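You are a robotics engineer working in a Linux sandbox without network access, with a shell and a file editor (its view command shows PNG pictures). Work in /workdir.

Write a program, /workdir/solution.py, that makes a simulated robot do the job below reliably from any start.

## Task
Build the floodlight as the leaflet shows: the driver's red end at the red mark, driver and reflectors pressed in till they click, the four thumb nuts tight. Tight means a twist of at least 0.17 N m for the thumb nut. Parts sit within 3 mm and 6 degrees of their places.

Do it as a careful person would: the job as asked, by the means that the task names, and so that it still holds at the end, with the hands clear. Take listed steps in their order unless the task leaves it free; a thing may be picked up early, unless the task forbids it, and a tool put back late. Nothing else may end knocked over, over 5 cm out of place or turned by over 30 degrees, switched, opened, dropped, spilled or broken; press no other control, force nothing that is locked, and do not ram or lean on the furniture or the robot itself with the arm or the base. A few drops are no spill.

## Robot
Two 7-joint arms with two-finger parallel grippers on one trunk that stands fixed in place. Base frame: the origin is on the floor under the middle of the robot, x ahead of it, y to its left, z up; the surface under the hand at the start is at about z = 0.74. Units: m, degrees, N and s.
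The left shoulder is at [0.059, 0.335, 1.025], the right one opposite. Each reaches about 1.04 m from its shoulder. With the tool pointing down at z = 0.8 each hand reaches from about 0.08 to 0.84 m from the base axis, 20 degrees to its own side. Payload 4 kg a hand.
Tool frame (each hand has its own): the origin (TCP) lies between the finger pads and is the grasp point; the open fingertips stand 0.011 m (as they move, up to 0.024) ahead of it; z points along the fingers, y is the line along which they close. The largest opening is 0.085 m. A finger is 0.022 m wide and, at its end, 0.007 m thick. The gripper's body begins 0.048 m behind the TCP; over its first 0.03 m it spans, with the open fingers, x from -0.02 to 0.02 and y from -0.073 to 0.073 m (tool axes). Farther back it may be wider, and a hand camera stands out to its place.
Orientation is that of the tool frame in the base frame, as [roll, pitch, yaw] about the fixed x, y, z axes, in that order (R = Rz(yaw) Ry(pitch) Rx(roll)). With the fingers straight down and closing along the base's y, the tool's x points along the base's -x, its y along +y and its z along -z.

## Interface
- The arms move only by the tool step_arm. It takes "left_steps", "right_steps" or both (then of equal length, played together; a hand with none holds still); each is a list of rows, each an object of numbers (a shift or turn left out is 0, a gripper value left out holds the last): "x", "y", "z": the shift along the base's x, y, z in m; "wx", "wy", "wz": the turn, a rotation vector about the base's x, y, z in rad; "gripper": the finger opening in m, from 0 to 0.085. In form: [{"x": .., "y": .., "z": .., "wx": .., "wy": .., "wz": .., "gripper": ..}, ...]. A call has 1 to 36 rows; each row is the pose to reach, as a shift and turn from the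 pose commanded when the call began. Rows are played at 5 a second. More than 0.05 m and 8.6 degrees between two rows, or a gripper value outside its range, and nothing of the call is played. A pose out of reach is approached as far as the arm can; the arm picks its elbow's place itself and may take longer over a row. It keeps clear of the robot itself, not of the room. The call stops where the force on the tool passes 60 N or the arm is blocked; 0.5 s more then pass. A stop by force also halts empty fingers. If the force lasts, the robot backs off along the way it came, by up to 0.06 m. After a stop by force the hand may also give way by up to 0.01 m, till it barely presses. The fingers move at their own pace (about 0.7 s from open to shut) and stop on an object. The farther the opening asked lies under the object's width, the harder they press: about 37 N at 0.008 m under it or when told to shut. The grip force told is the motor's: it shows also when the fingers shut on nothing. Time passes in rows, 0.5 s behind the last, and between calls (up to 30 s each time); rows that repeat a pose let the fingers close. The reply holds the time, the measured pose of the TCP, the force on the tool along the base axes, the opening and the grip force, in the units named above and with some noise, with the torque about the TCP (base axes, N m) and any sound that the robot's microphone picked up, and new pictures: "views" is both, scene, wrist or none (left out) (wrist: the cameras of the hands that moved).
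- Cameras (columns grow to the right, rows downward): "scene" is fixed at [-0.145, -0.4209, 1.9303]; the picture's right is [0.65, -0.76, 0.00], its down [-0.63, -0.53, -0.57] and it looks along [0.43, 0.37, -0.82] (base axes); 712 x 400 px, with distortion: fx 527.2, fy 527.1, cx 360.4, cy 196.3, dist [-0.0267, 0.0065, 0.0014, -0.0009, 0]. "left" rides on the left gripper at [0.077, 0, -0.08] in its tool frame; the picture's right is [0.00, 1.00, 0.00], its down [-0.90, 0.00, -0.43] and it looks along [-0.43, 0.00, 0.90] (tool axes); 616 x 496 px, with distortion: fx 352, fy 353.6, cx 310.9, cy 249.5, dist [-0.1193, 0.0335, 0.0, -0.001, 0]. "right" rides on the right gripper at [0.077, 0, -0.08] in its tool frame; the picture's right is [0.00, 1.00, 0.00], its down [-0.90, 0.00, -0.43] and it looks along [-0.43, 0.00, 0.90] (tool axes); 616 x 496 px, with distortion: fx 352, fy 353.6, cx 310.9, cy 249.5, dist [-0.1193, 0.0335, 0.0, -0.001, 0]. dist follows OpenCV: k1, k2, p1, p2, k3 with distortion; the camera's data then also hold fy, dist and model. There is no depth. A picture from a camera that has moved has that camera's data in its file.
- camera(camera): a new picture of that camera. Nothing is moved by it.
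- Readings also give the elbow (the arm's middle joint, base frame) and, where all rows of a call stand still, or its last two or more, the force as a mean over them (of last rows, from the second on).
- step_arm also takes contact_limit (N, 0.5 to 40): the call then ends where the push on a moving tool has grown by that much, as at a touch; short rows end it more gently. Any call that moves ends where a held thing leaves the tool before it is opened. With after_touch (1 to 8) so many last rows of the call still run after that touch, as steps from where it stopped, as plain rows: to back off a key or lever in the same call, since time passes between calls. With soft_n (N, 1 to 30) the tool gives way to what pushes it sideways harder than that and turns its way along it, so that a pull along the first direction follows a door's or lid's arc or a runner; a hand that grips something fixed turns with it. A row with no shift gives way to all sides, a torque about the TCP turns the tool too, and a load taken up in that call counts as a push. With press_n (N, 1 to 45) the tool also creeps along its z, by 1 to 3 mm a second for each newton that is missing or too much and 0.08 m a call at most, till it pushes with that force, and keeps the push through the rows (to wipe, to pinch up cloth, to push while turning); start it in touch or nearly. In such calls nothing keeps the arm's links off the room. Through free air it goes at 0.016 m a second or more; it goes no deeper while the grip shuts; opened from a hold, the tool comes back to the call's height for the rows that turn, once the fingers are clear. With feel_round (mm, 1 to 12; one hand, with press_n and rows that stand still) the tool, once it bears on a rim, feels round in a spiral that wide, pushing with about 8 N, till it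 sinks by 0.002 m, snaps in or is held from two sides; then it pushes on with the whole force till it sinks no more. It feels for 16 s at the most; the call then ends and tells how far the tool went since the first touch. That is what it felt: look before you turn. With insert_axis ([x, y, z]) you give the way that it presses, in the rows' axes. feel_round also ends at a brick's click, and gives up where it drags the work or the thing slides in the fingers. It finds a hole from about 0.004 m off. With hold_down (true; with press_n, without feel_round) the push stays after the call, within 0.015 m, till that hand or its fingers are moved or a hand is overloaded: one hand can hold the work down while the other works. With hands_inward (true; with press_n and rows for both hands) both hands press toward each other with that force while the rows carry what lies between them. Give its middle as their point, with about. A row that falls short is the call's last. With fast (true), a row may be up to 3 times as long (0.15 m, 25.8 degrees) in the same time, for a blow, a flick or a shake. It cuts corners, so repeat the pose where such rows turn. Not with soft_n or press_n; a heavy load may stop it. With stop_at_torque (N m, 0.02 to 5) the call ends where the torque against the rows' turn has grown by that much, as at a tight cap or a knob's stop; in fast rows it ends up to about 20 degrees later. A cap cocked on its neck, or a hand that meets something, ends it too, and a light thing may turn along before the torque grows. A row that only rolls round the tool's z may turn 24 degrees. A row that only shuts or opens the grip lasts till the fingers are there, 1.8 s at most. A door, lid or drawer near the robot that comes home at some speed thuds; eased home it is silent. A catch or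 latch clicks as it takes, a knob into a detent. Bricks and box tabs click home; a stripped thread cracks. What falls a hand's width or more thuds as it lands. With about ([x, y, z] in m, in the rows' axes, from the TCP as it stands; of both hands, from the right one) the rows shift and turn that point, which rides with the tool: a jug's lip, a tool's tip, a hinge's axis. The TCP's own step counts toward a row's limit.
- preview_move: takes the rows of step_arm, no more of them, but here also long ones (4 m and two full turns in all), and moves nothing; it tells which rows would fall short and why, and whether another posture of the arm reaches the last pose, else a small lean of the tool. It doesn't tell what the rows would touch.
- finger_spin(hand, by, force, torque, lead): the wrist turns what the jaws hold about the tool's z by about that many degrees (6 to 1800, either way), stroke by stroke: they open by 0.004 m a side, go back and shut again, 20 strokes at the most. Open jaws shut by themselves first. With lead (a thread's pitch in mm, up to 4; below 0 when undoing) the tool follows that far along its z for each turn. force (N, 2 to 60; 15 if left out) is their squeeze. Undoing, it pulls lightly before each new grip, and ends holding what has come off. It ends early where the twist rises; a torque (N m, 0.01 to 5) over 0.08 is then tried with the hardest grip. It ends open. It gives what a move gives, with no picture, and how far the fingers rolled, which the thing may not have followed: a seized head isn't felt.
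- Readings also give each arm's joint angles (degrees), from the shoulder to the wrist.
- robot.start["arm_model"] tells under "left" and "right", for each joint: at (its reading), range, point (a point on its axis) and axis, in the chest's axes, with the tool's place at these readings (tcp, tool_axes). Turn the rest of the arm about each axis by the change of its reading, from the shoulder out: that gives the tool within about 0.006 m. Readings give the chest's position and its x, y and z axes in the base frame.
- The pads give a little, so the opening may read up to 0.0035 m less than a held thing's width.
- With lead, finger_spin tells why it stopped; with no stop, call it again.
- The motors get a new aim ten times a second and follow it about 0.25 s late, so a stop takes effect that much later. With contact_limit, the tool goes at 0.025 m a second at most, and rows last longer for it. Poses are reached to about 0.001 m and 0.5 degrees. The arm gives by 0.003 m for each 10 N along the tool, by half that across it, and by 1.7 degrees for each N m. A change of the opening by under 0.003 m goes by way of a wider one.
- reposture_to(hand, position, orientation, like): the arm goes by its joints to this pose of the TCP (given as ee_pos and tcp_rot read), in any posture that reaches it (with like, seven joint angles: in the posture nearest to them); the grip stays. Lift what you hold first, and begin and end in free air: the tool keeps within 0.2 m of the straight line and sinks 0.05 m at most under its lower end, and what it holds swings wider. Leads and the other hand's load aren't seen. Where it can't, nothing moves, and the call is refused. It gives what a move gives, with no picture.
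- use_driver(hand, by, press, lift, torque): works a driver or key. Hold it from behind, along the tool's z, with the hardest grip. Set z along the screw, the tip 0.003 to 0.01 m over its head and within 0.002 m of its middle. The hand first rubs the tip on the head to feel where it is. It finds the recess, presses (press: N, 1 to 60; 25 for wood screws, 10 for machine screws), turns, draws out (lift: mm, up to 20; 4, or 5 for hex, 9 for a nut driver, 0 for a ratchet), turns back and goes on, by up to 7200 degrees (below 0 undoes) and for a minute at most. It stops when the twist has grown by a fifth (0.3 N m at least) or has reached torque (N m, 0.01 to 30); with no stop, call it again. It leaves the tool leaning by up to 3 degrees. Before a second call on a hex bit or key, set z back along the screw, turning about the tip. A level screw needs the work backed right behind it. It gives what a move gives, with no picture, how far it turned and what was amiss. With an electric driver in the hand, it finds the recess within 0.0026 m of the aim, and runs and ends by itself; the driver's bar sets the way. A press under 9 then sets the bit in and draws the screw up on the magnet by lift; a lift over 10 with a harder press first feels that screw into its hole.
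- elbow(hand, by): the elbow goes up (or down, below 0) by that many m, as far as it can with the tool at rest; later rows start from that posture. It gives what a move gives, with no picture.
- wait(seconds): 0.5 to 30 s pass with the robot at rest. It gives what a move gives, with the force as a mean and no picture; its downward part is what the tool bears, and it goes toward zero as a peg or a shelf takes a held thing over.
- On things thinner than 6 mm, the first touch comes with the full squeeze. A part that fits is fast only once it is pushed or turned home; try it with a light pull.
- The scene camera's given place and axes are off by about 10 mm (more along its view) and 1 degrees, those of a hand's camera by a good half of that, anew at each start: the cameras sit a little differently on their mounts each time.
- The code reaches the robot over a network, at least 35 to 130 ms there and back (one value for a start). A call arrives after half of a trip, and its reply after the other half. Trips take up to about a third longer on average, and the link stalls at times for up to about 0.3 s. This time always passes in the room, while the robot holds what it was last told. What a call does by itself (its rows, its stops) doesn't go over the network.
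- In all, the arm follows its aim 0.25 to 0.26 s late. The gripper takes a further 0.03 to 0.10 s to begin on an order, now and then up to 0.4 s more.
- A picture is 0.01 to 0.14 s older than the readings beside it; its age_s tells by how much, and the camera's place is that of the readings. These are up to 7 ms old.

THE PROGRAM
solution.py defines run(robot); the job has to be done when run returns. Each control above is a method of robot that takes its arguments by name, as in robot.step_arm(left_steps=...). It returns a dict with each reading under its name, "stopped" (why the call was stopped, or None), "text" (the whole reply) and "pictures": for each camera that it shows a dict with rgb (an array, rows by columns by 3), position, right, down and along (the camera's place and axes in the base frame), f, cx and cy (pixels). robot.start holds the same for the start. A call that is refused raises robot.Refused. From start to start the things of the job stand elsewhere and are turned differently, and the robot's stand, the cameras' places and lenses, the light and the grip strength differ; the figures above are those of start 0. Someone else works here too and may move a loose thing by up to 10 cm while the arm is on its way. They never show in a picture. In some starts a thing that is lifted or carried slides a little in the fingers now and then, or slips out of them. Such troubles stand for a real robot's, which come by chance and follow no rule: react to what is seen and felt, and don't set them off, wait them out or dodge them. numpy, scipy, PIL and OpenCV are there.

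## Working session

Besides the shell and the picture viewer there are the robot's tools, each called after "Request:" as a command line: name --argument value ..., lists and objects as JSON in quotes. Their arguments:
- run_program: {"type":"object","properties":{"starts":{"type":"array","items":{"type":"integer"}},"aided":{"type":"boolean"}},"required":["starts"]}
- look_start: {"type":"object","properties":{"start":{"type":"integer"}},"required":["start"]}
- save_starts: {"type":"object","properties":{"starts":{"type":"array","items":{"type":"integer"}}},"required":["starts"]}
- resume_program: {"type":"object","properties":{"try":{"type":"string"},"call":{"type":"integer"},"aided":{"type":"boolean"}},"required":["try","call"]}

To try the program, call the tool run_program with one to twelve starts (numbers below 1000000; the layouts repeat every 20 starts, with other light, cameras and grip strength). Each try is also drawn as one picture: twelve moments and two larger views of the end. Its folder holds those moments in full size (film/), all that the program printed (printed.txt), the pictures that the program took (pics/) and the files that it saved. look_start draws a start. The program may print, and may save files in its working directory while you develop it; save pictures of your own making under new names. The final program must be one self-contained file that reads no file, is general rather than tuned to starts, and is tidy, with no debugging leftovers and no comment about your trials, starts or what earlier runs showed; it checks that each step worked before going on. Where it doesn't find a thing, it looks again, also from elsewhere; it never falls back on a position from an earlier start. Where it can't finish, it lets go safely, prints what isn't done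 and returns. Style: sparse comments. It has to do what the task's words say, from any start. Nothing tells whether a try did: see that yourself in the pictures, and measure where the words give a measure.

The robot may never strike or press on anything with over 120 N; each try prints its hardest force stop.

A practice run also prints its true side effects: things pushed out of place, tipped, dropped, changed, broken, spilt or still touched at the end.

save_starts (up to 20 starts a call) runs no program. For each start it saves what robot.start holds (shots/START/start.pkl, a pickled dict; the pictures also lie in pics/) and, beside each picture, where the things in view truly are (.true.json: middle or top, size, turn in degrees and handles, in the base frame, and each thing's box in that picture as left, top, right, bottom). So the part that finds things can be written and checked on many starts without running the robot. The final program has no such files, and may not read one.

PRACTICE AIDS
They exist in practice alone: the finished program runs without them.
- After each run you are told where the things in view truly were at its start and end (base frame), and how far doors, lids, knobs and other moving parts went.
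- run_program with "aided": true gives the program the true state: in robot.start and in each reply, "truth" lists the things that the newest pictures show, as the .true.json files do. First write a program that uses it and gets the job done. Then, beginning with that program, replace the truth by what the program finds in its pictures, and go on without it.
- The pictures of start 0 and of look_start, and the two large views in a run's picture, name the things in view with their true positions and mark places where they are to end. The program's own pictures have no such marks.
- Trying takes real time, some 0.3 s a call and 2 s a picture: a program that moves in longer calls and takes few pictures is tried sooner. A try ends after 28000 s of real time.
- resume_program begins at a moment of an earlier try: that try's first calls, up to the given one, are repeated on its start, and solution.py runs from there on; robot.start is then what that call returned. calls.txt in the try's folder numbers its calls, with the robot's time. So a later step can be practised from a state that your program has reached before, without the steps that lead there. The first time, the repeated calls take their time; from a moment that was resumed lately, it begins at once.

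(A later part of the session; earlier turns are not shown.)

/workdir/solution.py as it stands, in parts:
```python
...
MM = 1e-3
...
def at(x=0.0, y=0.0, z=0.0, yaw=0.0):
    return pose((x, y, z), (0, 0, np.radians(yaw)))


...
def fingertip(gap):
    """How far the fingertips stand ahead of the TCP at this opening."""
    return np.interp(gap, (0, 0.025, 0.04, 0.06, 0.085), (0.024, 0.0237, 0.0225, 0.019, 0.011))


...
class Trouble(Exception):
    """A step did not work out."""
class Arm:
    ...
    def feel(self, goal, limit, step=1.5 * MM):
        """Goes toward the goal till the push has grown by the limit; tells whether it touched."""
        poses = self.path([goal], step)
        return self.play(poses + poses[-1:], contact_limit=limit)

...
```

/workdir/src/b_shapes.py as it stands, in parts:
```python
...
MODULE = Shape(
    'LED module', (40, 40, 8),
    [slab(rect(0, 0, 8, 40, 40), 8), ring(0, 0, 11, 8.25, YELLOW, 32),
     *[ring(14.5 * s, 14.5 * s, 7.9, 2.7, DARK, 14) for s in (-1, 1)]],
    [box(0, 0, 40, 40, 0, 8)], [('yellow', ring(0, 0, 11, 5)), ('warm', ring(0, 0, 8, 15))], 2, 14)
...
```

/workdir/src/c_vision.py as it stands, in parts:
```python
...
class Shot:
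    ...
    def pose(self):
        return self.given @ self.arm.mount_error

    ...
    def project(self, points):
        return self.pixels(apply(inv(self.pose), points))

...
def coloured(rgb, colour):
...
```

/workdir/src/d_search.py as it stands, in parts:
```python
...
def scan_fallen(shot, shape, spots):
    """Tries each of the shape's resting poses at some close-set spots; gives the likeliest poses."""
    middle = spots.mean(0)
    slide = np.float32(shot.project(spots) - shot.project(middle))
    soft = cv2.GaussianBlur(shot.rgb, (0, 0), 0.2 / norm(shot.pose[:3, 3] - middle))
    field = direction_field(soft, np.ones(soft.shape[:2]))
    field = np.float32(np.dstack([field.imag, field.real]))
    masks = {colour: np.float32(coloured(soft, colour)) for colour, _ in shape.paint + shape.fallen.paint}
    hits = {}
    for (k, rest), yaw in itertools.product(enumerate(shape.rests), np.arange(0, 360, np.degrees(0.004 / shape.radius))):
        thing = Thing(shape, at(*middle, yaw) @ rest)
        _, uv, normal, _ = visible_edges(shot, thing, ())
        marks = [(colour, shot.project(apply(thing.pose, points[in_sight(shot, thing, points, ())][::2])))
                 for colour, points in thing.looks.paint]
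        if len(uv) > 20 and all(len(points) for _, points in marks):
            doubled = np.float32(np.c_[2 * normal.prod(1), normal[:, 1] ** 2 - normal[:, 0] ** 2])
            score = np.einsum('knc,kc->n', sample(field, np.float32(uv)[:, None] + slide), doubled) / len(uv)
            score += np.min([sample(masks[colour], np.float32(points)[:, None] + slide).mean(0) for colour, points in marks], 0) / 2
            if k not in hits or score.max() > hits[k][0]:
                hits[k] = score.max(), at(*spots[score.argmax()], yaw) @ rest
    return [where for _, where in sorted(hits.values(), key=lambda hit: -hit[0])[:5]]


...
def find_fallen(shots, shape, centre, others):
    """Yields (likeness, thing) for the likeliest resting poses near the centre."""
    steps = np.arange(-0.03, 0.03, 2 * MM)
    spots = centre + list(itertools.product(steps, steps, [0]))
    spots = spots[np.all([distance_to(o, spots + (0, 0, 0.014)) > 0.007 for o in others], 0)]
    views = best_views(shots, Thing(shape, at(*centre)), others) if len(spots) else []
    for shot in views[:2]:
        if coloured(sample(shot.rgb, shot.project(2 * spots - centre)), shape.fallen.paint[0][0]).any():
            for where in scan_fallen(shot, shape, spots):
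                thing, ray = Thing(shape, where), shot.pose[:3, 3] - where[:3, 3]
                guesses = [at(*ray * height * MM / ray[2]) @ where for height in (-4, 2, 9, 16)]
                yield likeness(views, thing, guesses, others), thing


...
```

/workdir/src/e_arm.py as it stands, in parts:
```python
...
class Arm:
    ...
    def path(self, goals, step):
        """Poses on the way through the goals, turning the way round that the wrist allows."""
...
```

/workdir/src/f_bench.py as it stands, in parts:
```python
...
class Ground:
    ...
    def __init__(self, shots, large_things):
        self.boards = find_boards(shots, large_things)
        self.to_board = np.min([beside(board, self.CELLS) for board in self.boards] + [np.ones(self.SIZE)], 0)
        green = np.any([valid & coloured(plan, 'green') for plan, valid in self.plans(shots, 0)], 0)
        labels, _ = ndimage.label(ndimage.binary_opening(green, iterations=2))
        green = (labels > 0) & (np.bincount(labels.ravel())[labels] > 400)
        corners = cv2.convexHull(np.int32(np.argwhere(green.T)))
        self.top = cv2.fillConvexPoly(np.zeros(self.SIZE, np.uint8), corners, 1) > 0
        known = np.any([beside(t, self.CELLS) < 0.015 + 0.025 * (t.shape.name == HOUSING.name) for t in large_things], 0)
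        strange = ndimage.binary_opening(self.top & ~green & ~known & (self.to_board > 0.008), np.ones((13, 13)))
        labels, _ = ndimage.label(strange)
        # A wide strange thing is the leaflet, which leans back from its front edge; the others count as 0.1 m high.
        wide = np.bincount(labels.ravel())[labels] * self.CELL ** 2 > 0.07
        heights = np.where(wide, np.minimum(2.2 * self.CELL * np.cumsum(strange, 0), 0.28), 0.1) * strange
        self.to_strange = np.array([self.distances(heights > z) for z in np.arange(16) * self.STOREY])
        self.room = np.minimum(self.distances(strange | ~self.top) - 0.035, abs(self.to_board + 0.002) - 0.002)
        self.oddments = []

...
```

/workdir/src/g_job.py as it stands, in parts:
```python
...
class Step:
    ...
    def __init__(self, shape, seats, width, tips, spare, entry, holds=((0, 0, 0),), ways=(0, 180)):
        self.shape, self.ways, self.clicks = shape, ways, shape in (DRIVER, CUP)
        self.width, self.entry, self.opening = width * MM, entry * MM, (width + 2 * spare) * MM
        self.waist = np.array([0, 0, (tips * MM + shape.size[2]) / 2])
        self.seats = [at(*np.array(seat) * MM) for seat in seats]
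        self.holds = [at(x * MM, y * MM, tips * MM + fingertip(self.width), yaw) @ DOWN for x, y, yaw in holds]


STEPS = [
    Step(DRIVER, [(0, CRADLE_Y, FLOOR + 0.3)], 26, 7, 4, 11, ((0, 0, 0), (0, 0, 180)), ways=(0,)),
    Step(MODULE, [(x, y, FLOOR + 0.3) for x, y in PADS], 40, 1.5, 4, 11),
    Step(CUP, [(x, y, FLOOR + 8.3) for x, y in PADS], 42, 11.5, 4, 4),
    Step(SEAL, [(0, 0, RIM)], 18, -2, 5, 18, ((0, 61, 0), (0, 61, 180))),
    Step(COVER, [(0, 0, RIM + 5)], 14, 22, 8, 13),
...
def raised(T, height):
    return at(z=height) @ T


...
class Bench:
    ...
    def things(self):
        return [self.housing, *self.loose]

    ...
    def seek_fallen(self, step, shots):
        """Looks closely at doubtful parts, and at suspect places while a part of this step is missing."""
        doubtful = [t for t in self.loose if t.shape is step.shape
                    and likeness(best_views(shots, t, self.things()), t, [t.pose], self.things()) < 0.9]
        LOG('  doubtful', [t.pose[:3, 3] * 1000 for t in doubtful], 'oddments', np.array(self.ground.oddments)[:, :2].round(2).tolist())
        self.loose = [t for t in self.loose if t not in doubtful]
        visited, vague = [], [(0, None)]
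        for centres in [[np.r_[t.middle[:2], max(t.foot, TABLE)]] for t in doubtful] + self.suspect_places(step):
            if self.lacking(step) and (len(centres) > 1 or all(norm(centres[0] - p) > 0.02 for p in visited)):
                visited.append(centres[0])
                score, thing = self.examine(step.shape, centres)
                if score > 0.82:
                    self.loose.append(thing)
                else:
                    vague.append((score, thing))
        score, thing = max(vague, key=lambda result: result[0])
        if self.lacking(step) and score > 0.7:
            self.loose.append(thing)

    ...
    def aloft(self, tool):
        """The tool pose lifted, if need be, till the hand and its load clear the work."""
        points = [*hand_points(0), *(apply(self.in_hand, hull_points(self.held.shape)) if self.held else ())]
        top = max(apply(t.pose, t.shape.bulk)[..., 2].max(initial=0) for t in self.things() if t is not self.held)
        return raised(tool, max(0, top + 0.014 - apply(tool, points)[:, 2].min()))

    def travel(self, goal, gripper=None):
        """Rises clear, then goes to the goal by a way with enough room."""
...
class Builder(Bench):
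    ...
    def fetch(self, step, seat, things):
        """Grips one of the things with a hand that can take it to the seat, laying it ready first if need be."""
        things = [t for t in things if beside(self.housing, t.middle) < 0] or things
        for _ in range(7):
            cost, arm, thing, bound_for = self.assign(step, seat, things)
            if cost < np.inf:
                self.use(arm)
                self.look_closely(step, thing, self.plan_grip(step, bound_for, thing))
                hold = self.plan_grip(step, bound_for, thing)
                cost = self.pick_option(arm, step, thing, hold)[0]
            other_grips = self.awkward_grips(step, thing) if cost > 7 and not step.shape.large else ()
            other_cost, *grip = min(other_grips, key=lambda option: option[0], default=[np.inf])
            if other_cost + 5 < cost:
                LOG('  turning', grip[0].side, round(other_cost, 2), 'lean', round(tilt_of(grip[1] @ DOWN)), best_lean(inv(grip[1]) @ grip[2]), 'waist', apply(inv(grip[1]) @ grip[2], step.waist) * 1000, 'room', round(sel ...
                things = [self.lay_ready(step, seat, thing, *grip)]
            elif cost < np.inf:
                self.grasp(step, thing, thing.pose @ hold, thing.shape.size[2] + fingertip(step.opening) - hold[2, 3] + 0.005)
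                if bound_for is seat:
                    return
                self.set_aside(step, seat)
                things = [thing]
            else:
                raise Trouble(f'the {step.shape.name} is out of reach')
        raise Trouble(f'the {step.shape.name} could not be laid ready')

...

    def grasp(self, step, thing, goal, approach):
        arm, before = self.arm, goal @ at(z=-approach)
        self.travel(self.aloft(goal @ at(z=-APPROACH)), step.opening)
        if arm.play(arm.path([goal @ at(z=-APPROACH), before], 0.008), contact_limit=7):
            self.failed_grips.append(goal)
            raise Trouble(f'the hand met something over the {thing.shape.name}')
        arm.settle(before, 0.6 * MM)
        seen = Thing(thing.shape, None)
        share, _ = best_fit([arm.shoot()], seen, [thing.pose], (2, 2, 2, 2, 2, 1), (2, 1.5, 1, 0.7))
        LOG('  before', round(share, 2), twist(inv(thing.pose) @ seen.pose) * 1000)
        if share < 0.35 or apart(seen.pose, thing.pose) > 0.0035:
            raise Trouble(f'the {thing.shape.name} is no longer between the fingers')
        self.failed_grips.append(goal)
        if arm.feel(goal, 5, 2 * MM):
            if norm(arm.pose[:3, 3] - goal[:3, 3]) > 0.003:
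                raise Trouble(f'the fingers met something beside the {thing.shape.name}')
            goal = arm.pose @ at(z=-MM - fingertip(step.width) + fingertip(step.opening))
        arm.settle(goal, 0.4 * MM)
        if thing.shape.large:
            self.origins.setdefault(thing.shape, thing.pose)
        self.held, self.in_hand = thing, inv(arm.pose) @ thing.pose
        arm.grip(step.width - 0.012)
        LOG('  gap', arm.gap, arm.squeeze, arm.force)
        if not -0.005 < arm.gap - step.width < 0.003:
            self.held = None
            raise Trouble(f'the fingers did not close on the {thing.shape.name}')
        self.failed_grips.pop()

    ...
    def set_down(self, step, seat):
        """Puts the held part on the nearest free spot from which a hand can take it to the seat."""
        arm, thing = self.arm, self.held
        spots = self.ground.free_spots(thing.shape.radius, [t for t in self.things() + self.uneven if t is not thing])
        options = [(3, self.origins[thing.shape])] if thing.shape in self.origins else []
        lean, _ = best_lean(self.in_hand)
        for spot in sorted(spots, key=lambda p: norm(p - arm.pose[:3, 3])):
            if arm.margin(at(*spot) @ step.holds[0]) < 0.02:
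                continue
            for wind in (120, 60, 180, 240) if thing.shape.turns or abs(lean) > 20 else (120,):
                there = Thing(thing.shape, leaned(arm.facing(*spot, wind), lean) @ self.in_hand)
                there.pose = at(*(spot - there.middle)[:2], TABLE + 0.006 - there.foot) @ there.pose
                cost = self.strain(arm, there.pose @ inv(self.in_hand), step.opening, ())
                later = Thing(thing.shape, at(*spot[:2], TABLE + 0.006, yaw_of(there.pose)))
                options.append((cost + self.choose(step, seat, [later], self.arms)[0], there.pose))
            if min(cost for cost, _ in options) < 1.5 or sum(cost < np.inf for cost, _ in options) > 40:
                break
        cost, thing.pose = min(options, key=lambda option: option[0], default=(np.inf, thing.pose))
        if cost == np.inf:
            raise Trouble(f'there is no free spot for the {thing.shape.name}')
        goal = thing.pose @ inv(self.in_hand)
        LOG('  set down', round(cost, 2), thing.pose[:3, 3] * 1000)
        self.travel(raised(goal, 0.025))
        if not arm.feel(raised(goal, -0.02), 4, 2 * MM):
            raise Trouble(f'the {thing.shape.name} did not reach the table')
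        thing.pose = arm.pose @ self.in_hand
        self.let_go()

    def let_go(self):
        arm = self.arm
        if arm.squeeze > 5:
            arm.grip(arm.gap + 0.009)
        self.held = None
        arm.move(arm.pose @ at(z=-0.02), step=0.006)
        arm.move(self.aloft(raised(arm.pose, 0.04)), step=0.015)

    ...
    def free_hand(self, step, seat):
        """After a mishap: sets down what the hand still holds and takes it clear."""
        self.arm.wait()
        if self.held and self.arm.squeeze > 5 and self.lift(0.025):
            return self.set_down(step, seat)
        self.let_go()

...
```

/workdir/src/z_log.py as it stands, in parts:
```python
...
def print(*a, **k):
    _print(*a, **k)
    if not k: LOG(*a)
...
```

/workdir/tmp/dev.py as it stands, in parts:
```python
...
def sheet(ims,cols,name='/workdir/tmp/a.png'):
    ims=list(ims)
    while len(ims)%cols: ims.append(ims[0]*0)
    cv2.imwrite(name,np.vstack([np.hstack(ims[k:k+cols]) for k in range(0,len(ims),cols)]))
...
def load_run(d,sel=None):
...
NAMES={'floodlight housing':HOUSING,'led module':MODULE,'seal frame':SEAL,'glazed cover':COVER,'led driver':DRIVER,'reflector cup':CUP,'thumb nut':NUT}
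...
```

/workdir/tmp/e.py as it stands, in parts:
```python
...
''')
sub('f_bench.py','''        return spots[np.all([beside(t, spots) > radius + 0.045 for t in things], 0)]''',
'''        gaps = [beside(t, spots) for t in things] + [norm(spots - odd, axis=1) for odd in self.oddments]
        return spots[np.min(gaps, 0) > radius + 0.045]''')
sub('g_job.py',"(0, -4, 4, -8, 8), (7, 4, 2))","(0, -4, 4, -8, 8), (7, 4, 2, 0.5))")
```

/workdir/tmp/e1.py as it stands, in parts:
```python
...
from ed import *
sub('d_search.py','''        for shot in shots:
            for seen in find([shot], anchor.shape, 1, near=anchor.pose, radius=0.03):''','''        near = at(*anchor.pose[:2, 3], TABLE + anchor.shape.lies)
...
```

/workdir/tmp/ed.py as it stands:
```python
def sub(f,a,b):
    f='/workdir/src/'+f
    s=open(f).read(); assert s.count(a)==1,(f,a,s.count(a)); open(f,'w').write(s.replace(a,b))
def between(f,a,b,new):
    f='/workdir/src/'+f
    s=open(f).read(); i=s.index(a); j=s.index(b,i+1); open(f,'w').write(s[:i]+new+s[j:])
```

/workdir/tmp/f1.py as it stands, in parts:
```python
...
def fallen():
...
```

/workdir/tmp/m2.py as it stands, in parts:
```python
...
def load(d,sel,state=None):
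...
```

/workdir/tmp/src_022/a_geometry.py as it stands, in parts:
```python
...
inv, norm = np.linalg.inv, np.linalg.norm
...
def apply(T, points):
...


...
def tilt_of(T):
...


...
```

View /workdir/tmp/a.png

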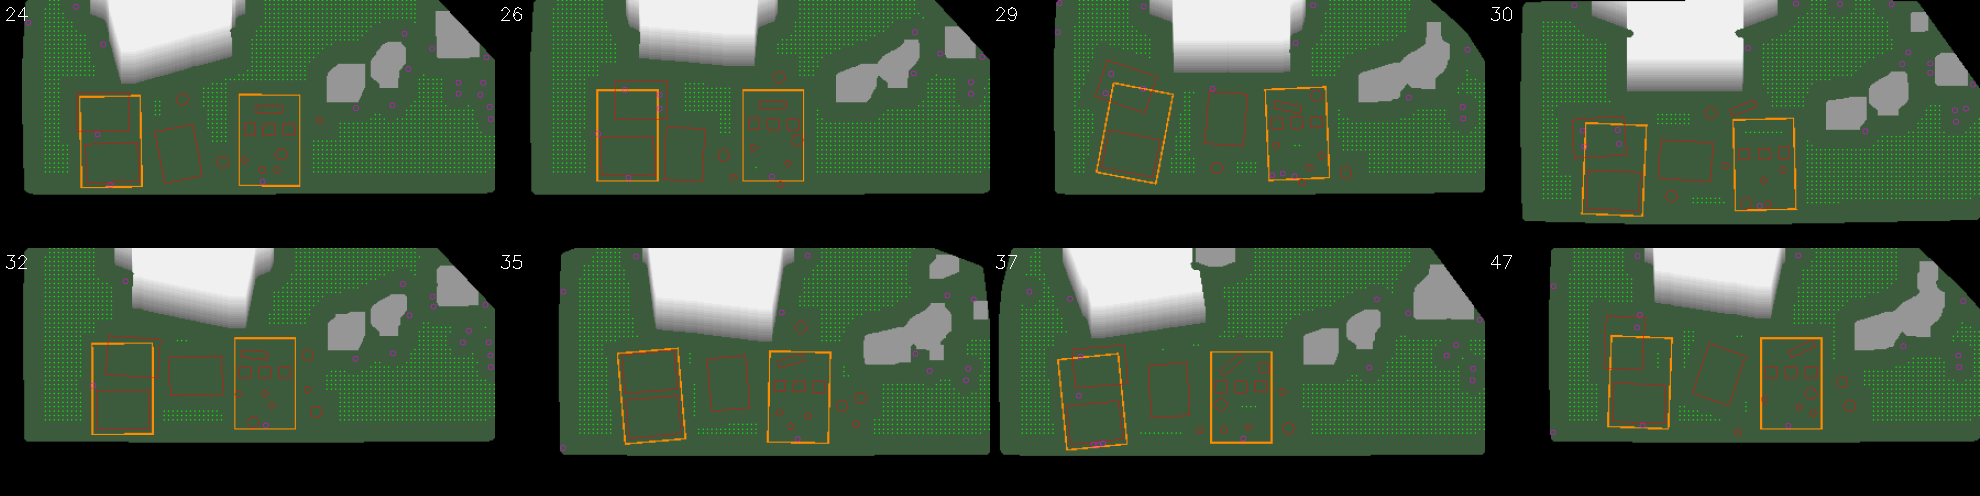

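```bash
cd /workdir && python3 - <<'E'
import sys; sys.path.insert(0,'tmp')
from ed import *
sub('f_bench.py',"self.CELL ** 2 > 0.07","self.CELL ** 2 > 0.06")
sub('g_job.py',"        if arm.squeeze > 5:\n","        if arm.holding:\n")
sub('g_job.py',"self.held and self.arm.squeeze > 5 and","self.held and self.arm.holding and")
E
cat > tmp/m8.py <<'E'
from m2 import *
SH={s.shape.name:s.shape for s in STEPS}
for d in sys.argv[1:]:
    last=None; state=None
    for l in open(f'/workdir/runs/{d}/log.txt'):
        m=re.search(r'call (\d+)$',l)
        if m: state=f'/workdir/runs/{d}/state{m.group(1)}.txt'
        m=re.match(r'   fallen (\D+) (\d+)',l)
        if m: last=(m.group(1),int(m.group(2)))
        m=re.match(r'  examined \[(.*?)\] (\d+) (\S+) (.*)',l)
        if m and last:
            c=np.array(m.group(1).split(),float)/1000
            if c[1]<-.5: last=None; continue
            b,S=load(d,range(last[1]-4,last[1]+5),state); S=[s for s in S if norm(s.project(c)-s.centre+(0,42))<25]
            sh=SH[last[0]]; others=[t for t in b.things()+b.built if t.shape is not sh or t.seat is not None]
            cs=[c-(0,0,.01)]
            if norm(c[:2]-b.housing.pose[:2,3])<.01: cs=apply(b.housing.pose,list(itertools.product((-.055,0,.055),(-.03,.03),[c[2]-.75])))
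            R=sorted([r for x in cs for r in find_fallen(S,sh,x,others)],key=lambda r:-r[0])
            print(d[-2:],sh.name,c*1000,[s.n for s in S],'old',m.group(3),m.group(4),'new',[(round(s,2),round(tilt_of(t.pose))) for s,t in R[:4]],R and R[0][1].middle*1000,flush=True); last=None
E
cd tmp; export OMP_NUM_THREADS=1 OPENBLAS_NUM_THREADS=1; python3 m8.py 022_start36 022_start48 > o0.txt 2>&1 & python3 m8.py 022_start35 022_start37 022_start40 022_start33 > o1.txt 2>&1; wait; cat o0.txt o1.txt | sed 's/np.float64//g'
```

```text
36 LED module [355.  158.2 767.9] [72, 73, 74, 75, 76] old 1.21 (20, '') new [((1.21), 20), ((1.21), 20), ((1.21), 20), ((1.01), 20)] [321.61 168.17 768.13]
36 LED module [507.9  83.6 753. ] [122, 123, 124, 125, 126] old 0.86 (4, '') new [((1.24), 0), ((1.24), 0), ((0.88), 4), ((0.8), 11)] [506.84  84.48 743.32]
36 LED module [556.6  83.  753. ] [183, 184, 185, 186, 187] old 1.01 (180, '') new [((1.3), 0), ((1.3), 0), ((0.97), 3), ((0.92), 5)] [556.05  82.94 743.44]
36 LED module [556.3  60.2 753. ] [189, 190, 191, 192, 193] old 0.92 (90, '') new [((0.25), 89), ((0.24), 90), ((0.17), 161), ((0.16), 162)] [556.43  67.91 765.54]
36 LED module [555.4  84.3 753. ] [195, 196, 197, 198, 199, 200] old 0.94 (4, '') new [((1.28), 0), ((1.28), 0), ((1.27), 1), ((0.98), 1)] [554.1   92.94 743.18]
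36 reflector [ 505.5 -376.7  806.1] [241, 242, 243, 244, 245] old 0.84 (178, '') new [((0.82), 154), ((0.79), 61), ((0.78), 154), ((0.74), 99)] [ 511.31 -402.03  814.36]
36 reflector [ 516.6 -405.9  790. ] [259, 260, 261, 262, 263, 264] old 0.88 (100, '') new [((0.81), 155), ((0.78), 100), ((0.77), 153), ((0.72), 100)] [ 508.67 -394.63  806.41]
36 reflector [ 513.3 -412.1  786.8] [277, 278, 279, 280, 281, 282] old 0.89 (100, '') new [((0.79), 100), ((0.79), 156), ((0.77), 180), ((0.73), 102)] [ 507.63 -393.28  807.36]
36 reflector [ 502.9 -428.9  765.8] [295, 296, 297, 298, 299] old 0.79 (99, '') new [((0.78), 99), ((0.75), 61), ((0.64), 154), ((0.62), 156)] [ 517.34 -402.    793.26]
36 reflector [ 527.1 -426.4  773.6] [361, 362, 363, 364, 365] old 0.81 (100, '') new [((0.78), 101), ((0.76), 155), ((0.69), 61), ((0.63), 109)] [ 509.   -403.17  794.72]
36 reflector [ 515.9 -415.2  782. ] [379, 380, 381, 382, 383] old 0.81 (63, '') new [((0.83), 62), ((0.81), 155), ((0.79), 177), ((0.79), 100)] [ 504.49 -396.55  804.92]
36 reflector [ 505.3 -403.6  809.7] [397, 398, 399, 400, 401] old 0.87 (62, '') new [((0.88), 62), ((0.85), 153), ((0.81), 152), ((0.77), 101)] [ 518.45 -386.54  812.1 ]
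35 reflector [ 366.9 -270.1  750. ] [108, 109, 110, 111, 112] old 0.79 (178, '') new [((0.87), 179), ((0.81), 179), ((0.67), 158), ((0.66), 157)] [ 364.57 -269.18  753.16]
35 reflector [506.7  45.9 775.7] [113, 114, 115, 116, 117] old 0.69 (62, '') new [((0.66), 62), ((0.64), 60), ((0.62), 64), ((0.61), 151)] [543.33 102.24 797.74]
35 reflector [303.5 284.5 753. ] [118, 119, 120, 121, 122] old 0.6 (97, '') new [((0.58), 97), ((0.54), 63), ((0.53), 100), ((0.52), 153)] [309.29 279.89 762.42]
35 reflector [300. 330. 753.] [123, 124, 125, 126] old 0.66 (97, '') new [((0.61), 100), ((0.55), 156), ((0.55), 95), ((0.51), 177)] [306.29 321.27 762.21]
35 reflector [ 366.3 -270.   750. ] [186, 187, 188, 189, 190] old 0.8 (177, '') new [((0.89), 177), ((0.82), 180), ((0.71), 158), ((0.7), 160)] [ 363.62 -269.52  756.93]
35 reflector [ 306. -198.  753.] [191, 192, 193, 194, 195] old 0.46 (99, '') new [((0.51), 98), ((0.49), 63), ((0.49), 98), ((0.41), 66)] [ 301.68 -191.73  760.4 ]
35 reflector [ 294. -144.  753.] [196, 197, 198, 199, 200] old 0.36 (99, '') new [((0.41), 100), ((0.38), 99), ((0.34), 60), ((0.32), 61)] [ 303.45 -126.95  759.6 ]
35 reflector [ 366.8 -269.9  750. ] [213, 214, 215, 216, 217] old 0.85 (176, '') new [((0.92), 177), ((0.82), 179), ((0.72), 158), ((0.68), 159)] [ 363.79 -269.64  757.06]
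35 reflector [ 485.5 -253.3  753. ] [219, 220, 221, 222, 223, 224] old 1.14 (22, '') new [((1.14), 22), ((1.14), 22), ((1.13), 22), ((0.91), 16)] [ 478.83 -274.42  760.23]
33 thumb nut [ 363.7 -131.9  753. ] [169, 170, 171, 172, 173, 174] old 1.22 (2, '') new [((1.08), 1), ((1.08), 3), ((1.08), 1), ((1.07), 4)] [ 363.48 -132.75  753.36]
```

```bash
cd /workdir; cat > tmp/m9.py <<'E'
from m2 import *
ims=[]
b,S=load('022_start36',range(183,194),'/workdir/runs/022_start36/state452.txt')
for s in S[:5]+S[6:]:
    c=np.array([.5563,.0602,.755]) if s.n>188 else np.array([.556,.083,.745])
    ims.append(cv2.resize(cv2.getRectSubPix(bgr(s),(150,150),tuple(s.project(c))),None,fx=2.2,fy=2.2,interpolation=cv2.INTER_CUBIC))
for s in S[6:]:
    ims.append(cv2.resize(cv2.getRectSubPix(np.dstack([coloured(s.rgb,'tawny')]*3).astype(np.uint8)*255,(150,150),tuple(s.project(c))),None,fx=2.2,fy=2.2))
sheet(ims,5)
for c in ([.5563,.0602,.743],):
  print([(round(s,2),round(tilt_of(t.pose)),t.middle*1000) for s,t in find_fallen(S[6:],MODULE,np.array(c),[b.housing])])
E
cd tmp; python3 m9.py
```

```text
[(np.float64(0.25), 89, array([556.43,  67.91, 765.54])), (np.float64(0.24), 90, array([556.56,  64.82, 771.46])), (np.float64(0.16), 163, array([560.03,  63.26, 756.17])), (np.float64(0.17), 161, array([560.07,  63.42, 755.65])), (np.float64(0.16), 162, array([566.69,  63.93, 758.75]))]
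```

View /workdir/tmp/a.png

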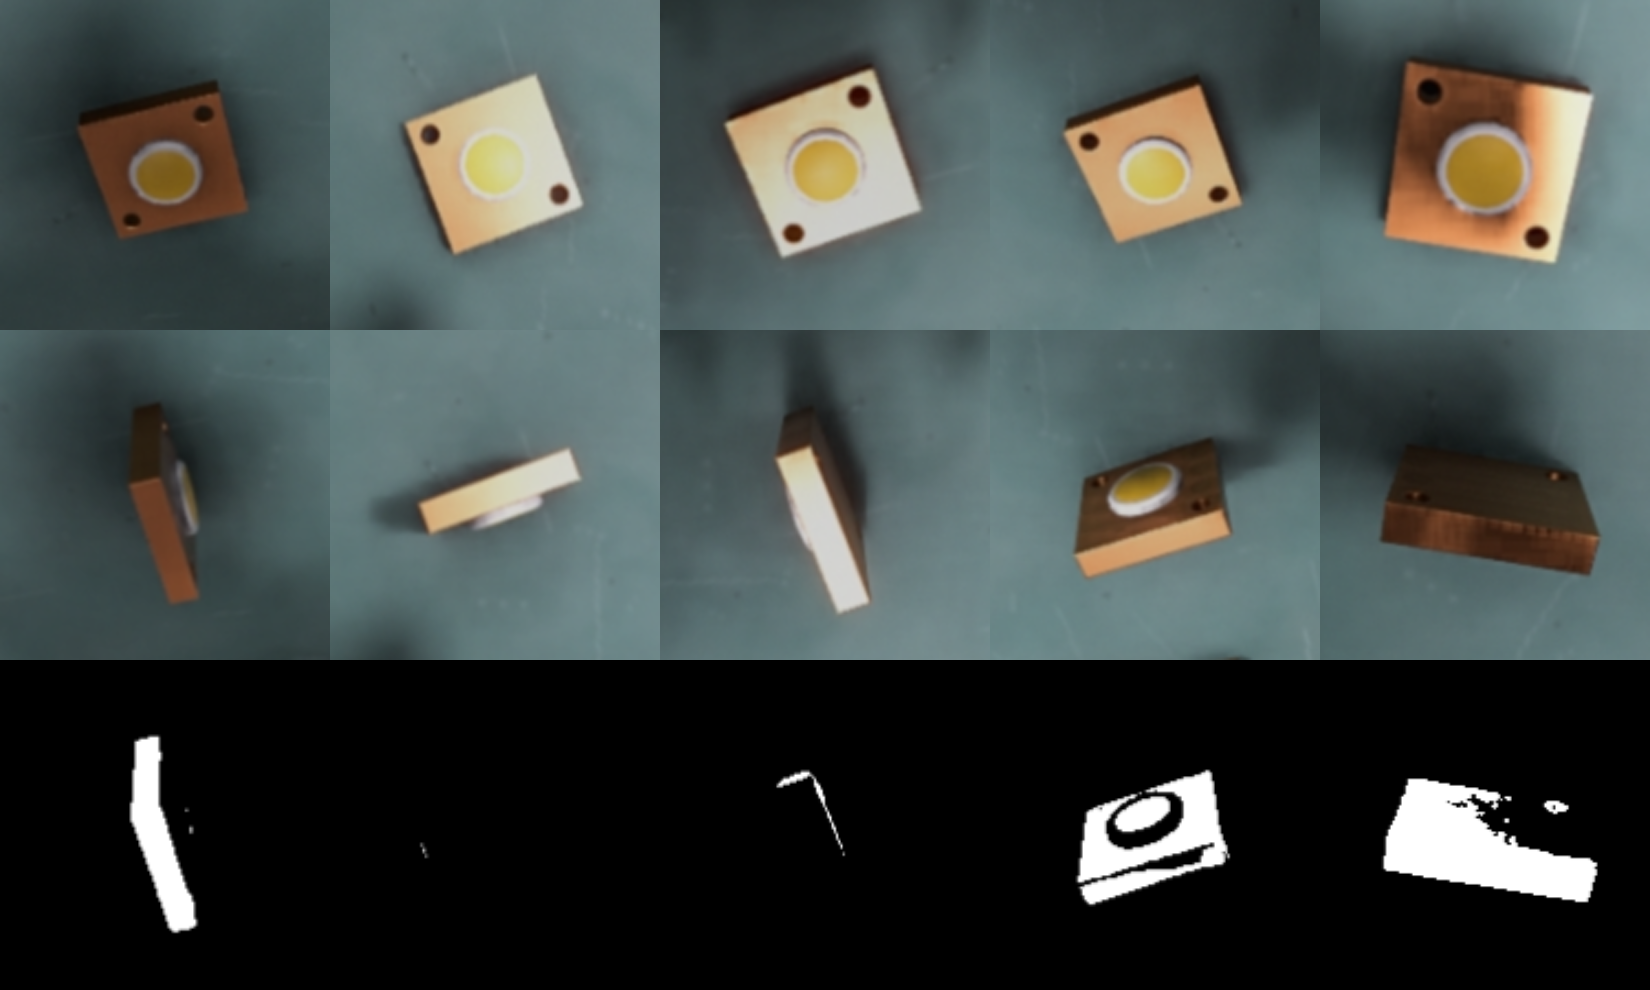

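```bash
cd /workdir && python3 - <<'E'
import sys; sys.path.insert(0,'tmp')
from ed import *
sub('d_search.py',"    for shot in views[:2]:\n","    for shot in views:\n")
sub('d_search.py',"key=lambda hit: -hit[0])[:5]]","key=lambda hit: -hit[0])[:4]]")
E
cat > tmp/f2.py <<'E'
import sys,time; sys.path.insert(0,'/workdir/tmp')
from f1 import *
for t in fallen()[int(sys.argv[1])::2]:
    if t['c'][2]>.5 and not NAMES[t['name']].large:
        S=load_run(t['d'],range(t['n'],t['n']+3))[0]; sh=NAMES[t['name']]
        t0=time.time(); R=sorted(find_fallen(S,sh,np.r_[t['c'][:2]+.004,.758 if t['z'][0]>.754 else .744],[]),key=lambda r:-r[0]); t1=time.time()
        if not R: print(t['d'],t['name'],'none'); continue
        r,th=R[0]; other=max([s for s,x in R if abs(tilt_of(x.pose)-t['tilt'])>30],default=0)
        print(t['d'][-2:],t['name'],t['tilt'],'->',round(tilt_of(th.pose)),np.round(r,2),'wrong',round(other,2),((th.middle-t['c'])*1000).round(),round(t1-t0,1))
E
sed -i 's/spots = spots\[np.all(\[distance_to(o, spots + (0, 0, 0.014)) > 0.007 for o in others\], 0)\]/&/' src/d_search.py
cd tmp; export OMP_NUM_THREADS=1 OPENBLAS_NUM_THREADS=1; sed -i 's/else .744\],\[\])/else .744],[Thing(NUT,at())])/' f2.py; python3 f2.py 0 > o0.txt 2>&1 & python3 f2.py 1 > o1.txt 2>&1; wait; cat o0.txt o1.txt | sort -k2; python3 m9.py | sed 's/np.float64//g; s/array//g' | cut -c1-900
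```

```text
19 led driver 0.0 -> 6 1.06 wrong 1.02 [ 0. -1. -1.] 5.8
20 led driver 24.0 -> 24 1.11 wrong 0.65 [ 0.  0. -1.] 21.1
018_start16 led driver none
018_start18 led driver none
018_start21 led driver none
16 led module 0.0 -> 0 1.3 wrong 0.82 [-0. -1. -2.] 9.5
19 led module 0.0 -> 1 1.16 wrong 0 [-0.  5. -4.] 3.4
19 led module 14.0 -> 14 1.21 wrong 0 [-0. -1. -2.] 9.9
16 led module 14.0 -> 14 1.29 wrong 0 [-1. -1. -2.] 8.5
18 led module 14.0 -> 15 1.15 wrong 0 [-0.  1. -1.] 9.1
21 led module 162.0 -> 162 1.21 wrong 0 [ 1. -0.  0.] 10.4
18 led module 23.0 -> 23 1.24 wrong 0 [ 1. -0. -2.] 10.6
18 led module 28.0 -> 28 1.17 wrong 0.58 [-0. -0. -1.] 11.0
16 led module 7.0 -> 8 1.19 wrong 0.52 [-0. -1. -2.] 8.5
018_start19 led module none
018_start20 led module none
018_start20 led module none
018_start20 led module none
018_start21 led module none
018_start21 led module none
21 reflector cup 0.0 -> 0 1.08 wrong 0.75 [ 1. -0.  1.] 1.9
19 reflector cup 0.0 -> 156 0.92 wrong 0.92 [-8.  8.  2.] 1.0
18 reflector cup 10.0 -> 10 1.21 wrong 0.98 [ 0. -0. -0.] 3.7
20 reflector cup 180.0 -> 178 0.9 wrong 0.64 [-0. -0.  1.] 3.3
21 reflector cup 62.0 -> 62 0.97 wrong 0.7 [ 0. -0. -0.] 3.7
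16 reflector cup 62.0 -> 63 1.01 wrong 0.65 [-0. -1.  0.] 3.5
18 reflector cup 62.0 -> 9 1.21 wrong 1.21 [-15. -30.   2.] 4.8
018_start16 reflector cup none
018_start16 reflector cup none
018_start18 reflector cup none
018_start19 reflector cup none
018_start19 reflector cup none
018_start20 reflector cup none
018_start20 reflector cup none
018_start21 reflector cup none
19 thumb nut 0.0 -> 1 1.09 wrong 0.77 [-0.  1. -0.] 0.6
19 thumb nut 0.0 -> 1 1.11 wrong 0.77 [-4.  6. -5.] 0.8
18 thumb nut 0.0 -> 1 1.12 wrong 0.78 [ 1. -8.  5.] 0.9
20 thumb nut 0.0 -> 1 1.17 wrong 0.47 [ 0. -0. -1.] 2.8
18 thumb nut 0.0 -> 2 1.09 wrong 0.71 [-1. -6.  5.] 0.6
20 thumb nut 0.0 -> 2 1.16 wrong 0.47 [-1.  0. -0.] 3.2
18 thumb nut 0.0 -> 3 1.01 wrong 0.88 [  6. -23.  12.] 0.6
16 thumb nut 14.0 -> 16 0.65 wrong 0.56 [-1.  0.  0.] 2.8
21 thumb nut 180.0 -> 178 1.04 wrong 0.87 [-0. -0. -1.] 3.0
20 thumb nut 90.0 -> 1 1.16 wrong 1.16 [ 33. -24.  -5.] 2.8
21 thumb nut 90.0 -> 89 1.04 wrong 0.54 [ 1.  0. -1.] 2.9
21 thumb nut 90.0 -> 89 1.05 wrong 0.53 [-0. -0. -1.] 3.0
20 thumb nut 90.0 -> 89 1.1 wrong 0.59 [ 1. -1. -1.] 3.2
018_start16 thumb nut none
018_start16 thumb nut none
018_start16 thumb nut none
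018_start18 thumb nut none
018_start19 thumb nut none
018_start19 thumb nut none
[((0.25), 89, ([556.43,  67.91, 765.54])), ((0.24), 90, ([556.56,  64.82, 771.46])), ((0.16), 163, ([560.03,  63.26, 756.17])), ((0.17), 161, ([560.07,  63.42, 755.65])), ((0.83), 90, ([555.34,  60.34, 759.32])), ((0.87), 90, ([555.34,  60.35, 759.38])), ((0.09), 158, ([551.14,  77.45, 769.59])), ((0.07), 159, ([545.92,  79.39, 755.17])), ((0.85), 90, ([555.34,  60.31, 759.37])), ((0.83), 90, ([555.34,  60.32, 759.32])), ((0.15), 19, ([557.12,  71.21, 759.57])), ((0.15), 20, ([555.4 ,  67.48, 753.09])), ((0.45), 90, ([554.72,  56.2 , 770.42])), ((0.35), 90, ([555.54,  62.62, 765.87])), ((0.05), 21, ([535.32,  58.54, 757.97])), ((0.15), 160, ([547.44,  62.51, 757.05]))]
```

```bash
cd /workdir && python3 - <<'E'
import sys; sys.path.insert(0,'tmp')
from ed import *
sub('g_job.py',"np.array(self.ground.oddments)[:, :2]","np.reshape(self.ground.oddments, (-1, 3))[:, :2]")
sub('g_job.py',"thing.pose @ hold, thing.shape.size[2] + fingertip(step.opening) - hold[2, 3] + 0.005)","thing.pose @ hold, step.hover)")
sub('g_job.py',"""        self.waist = np""","""        self.hover = shape.edges[:, 2].max() - tips * MM + 0.004
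        self.waist = np""")
sub('g_job.py',"def grasp(self, step, thing, goal, approach):\n        arm, before = self.arm, goal @ at(z=-approach)","def grasp(self, step, thing, goal, hover):\n        arm, before = self.arm, goal @ at(z=-hover)")
sub('g_job.py',"""        self.travel(raised(goal, 0.025))
        if not arm.feel(raised(goal, -0.02), 4, 2 * MM):
            raise Trouble(f'the {thing.shape.name} did not reach the table')
""","""        self.travel(self.aloft(goal))
        if not arm.feel(raised(goal, 0.025), 5, 0.008) and not arm.feel(raised(goal, -0.02), 4, 2 * MM):
            raise Trouble(f'the {thing.shape.name} did not reach the table')
""")
E
cat runs/0{17,21,22}_*/log.txt | grep -E "^Looking again" | sort | uniq -c | sort -rn; python3 - <<'E'
import sys; sys.path.insert(0,'/workdir/tmp')
from f1 import *
import collections
F=fallen(); print([(t['d'][-2:],t['name'][-3:],t['tilt'],t['n']) for t in F if t['tilt']>5])
E
./build.sh; python3 -m pyflakes solution.py 2>&1 | head
```

```text
     12 Looking again: the reflector is no longer between the fingers.
     11 Looking again: the left arm fell short of a pose.
      7 Looking again: the left hand lost its part.
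      5 Looking again: the right hand lost its part.
      5 Looking again: the right arm fell short of a pose.
      5 Looking again: the fingers did not close on the thumb nut.
      5 Looking again: no thumb nut is to be seen.
      4 Looking again: the reflector is no longer where it was.
      4 Looking again: the fingers met something beside the reflector.
      4 Looking again: the fingers did not close on the seal frame.
      4 Looking again: no reflector is to be seen.
      2 Looking again: the thumb nut is no longer between the fingers.
      2 Looking again: the fingers met something beside the thumb nut.
      2 Looking again: the fingers met something beside the LED module.
      2 Looking again: the fingers did not close on the LED module.
      2 Looking again: no LED module is to be seen.
      1 Looking again: the reflector does not go into its seat.
      1 Looking again: the driver is no longer between the fingers.
      1 Looking again: the LED module is no longer where it was.
[('16', 'ule', 7.0, 68), ('16', 'ule', 14.0, 68), ('16', 'cup', 62.0, 71), ('16', 'nut', 14.0, 74), ('18', 'ule', 23.0, 68), ('18', 'ule', 28.0, 71), ('18', 'ule', 14.0, 74), ('18', 'cup', 10.0, 77), ('18', 'cup', 62.0, 77), ('19', 'ule', 14.0, 68), ('20', 'ule', 10.0, 68), ('20', 'ule', 12.0, 68), ('20', 'ver', 24.0, 68), ('20', 'cup', 180.0, 71), ('20', 'nut', 90.0, 74), ('20', 'nut', 90.0, 77), ('21', 'ule', 162.0, 68), ('21', 'cup', 62.0, 71), ('21', 'nut', 90.0, 74), ('21', 'nut', 90.0, 74), ('21', 'nut', 180.0, 77), ('21', 'nut', 90.0, 80)]
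python3.13: No module named pyflakes
```

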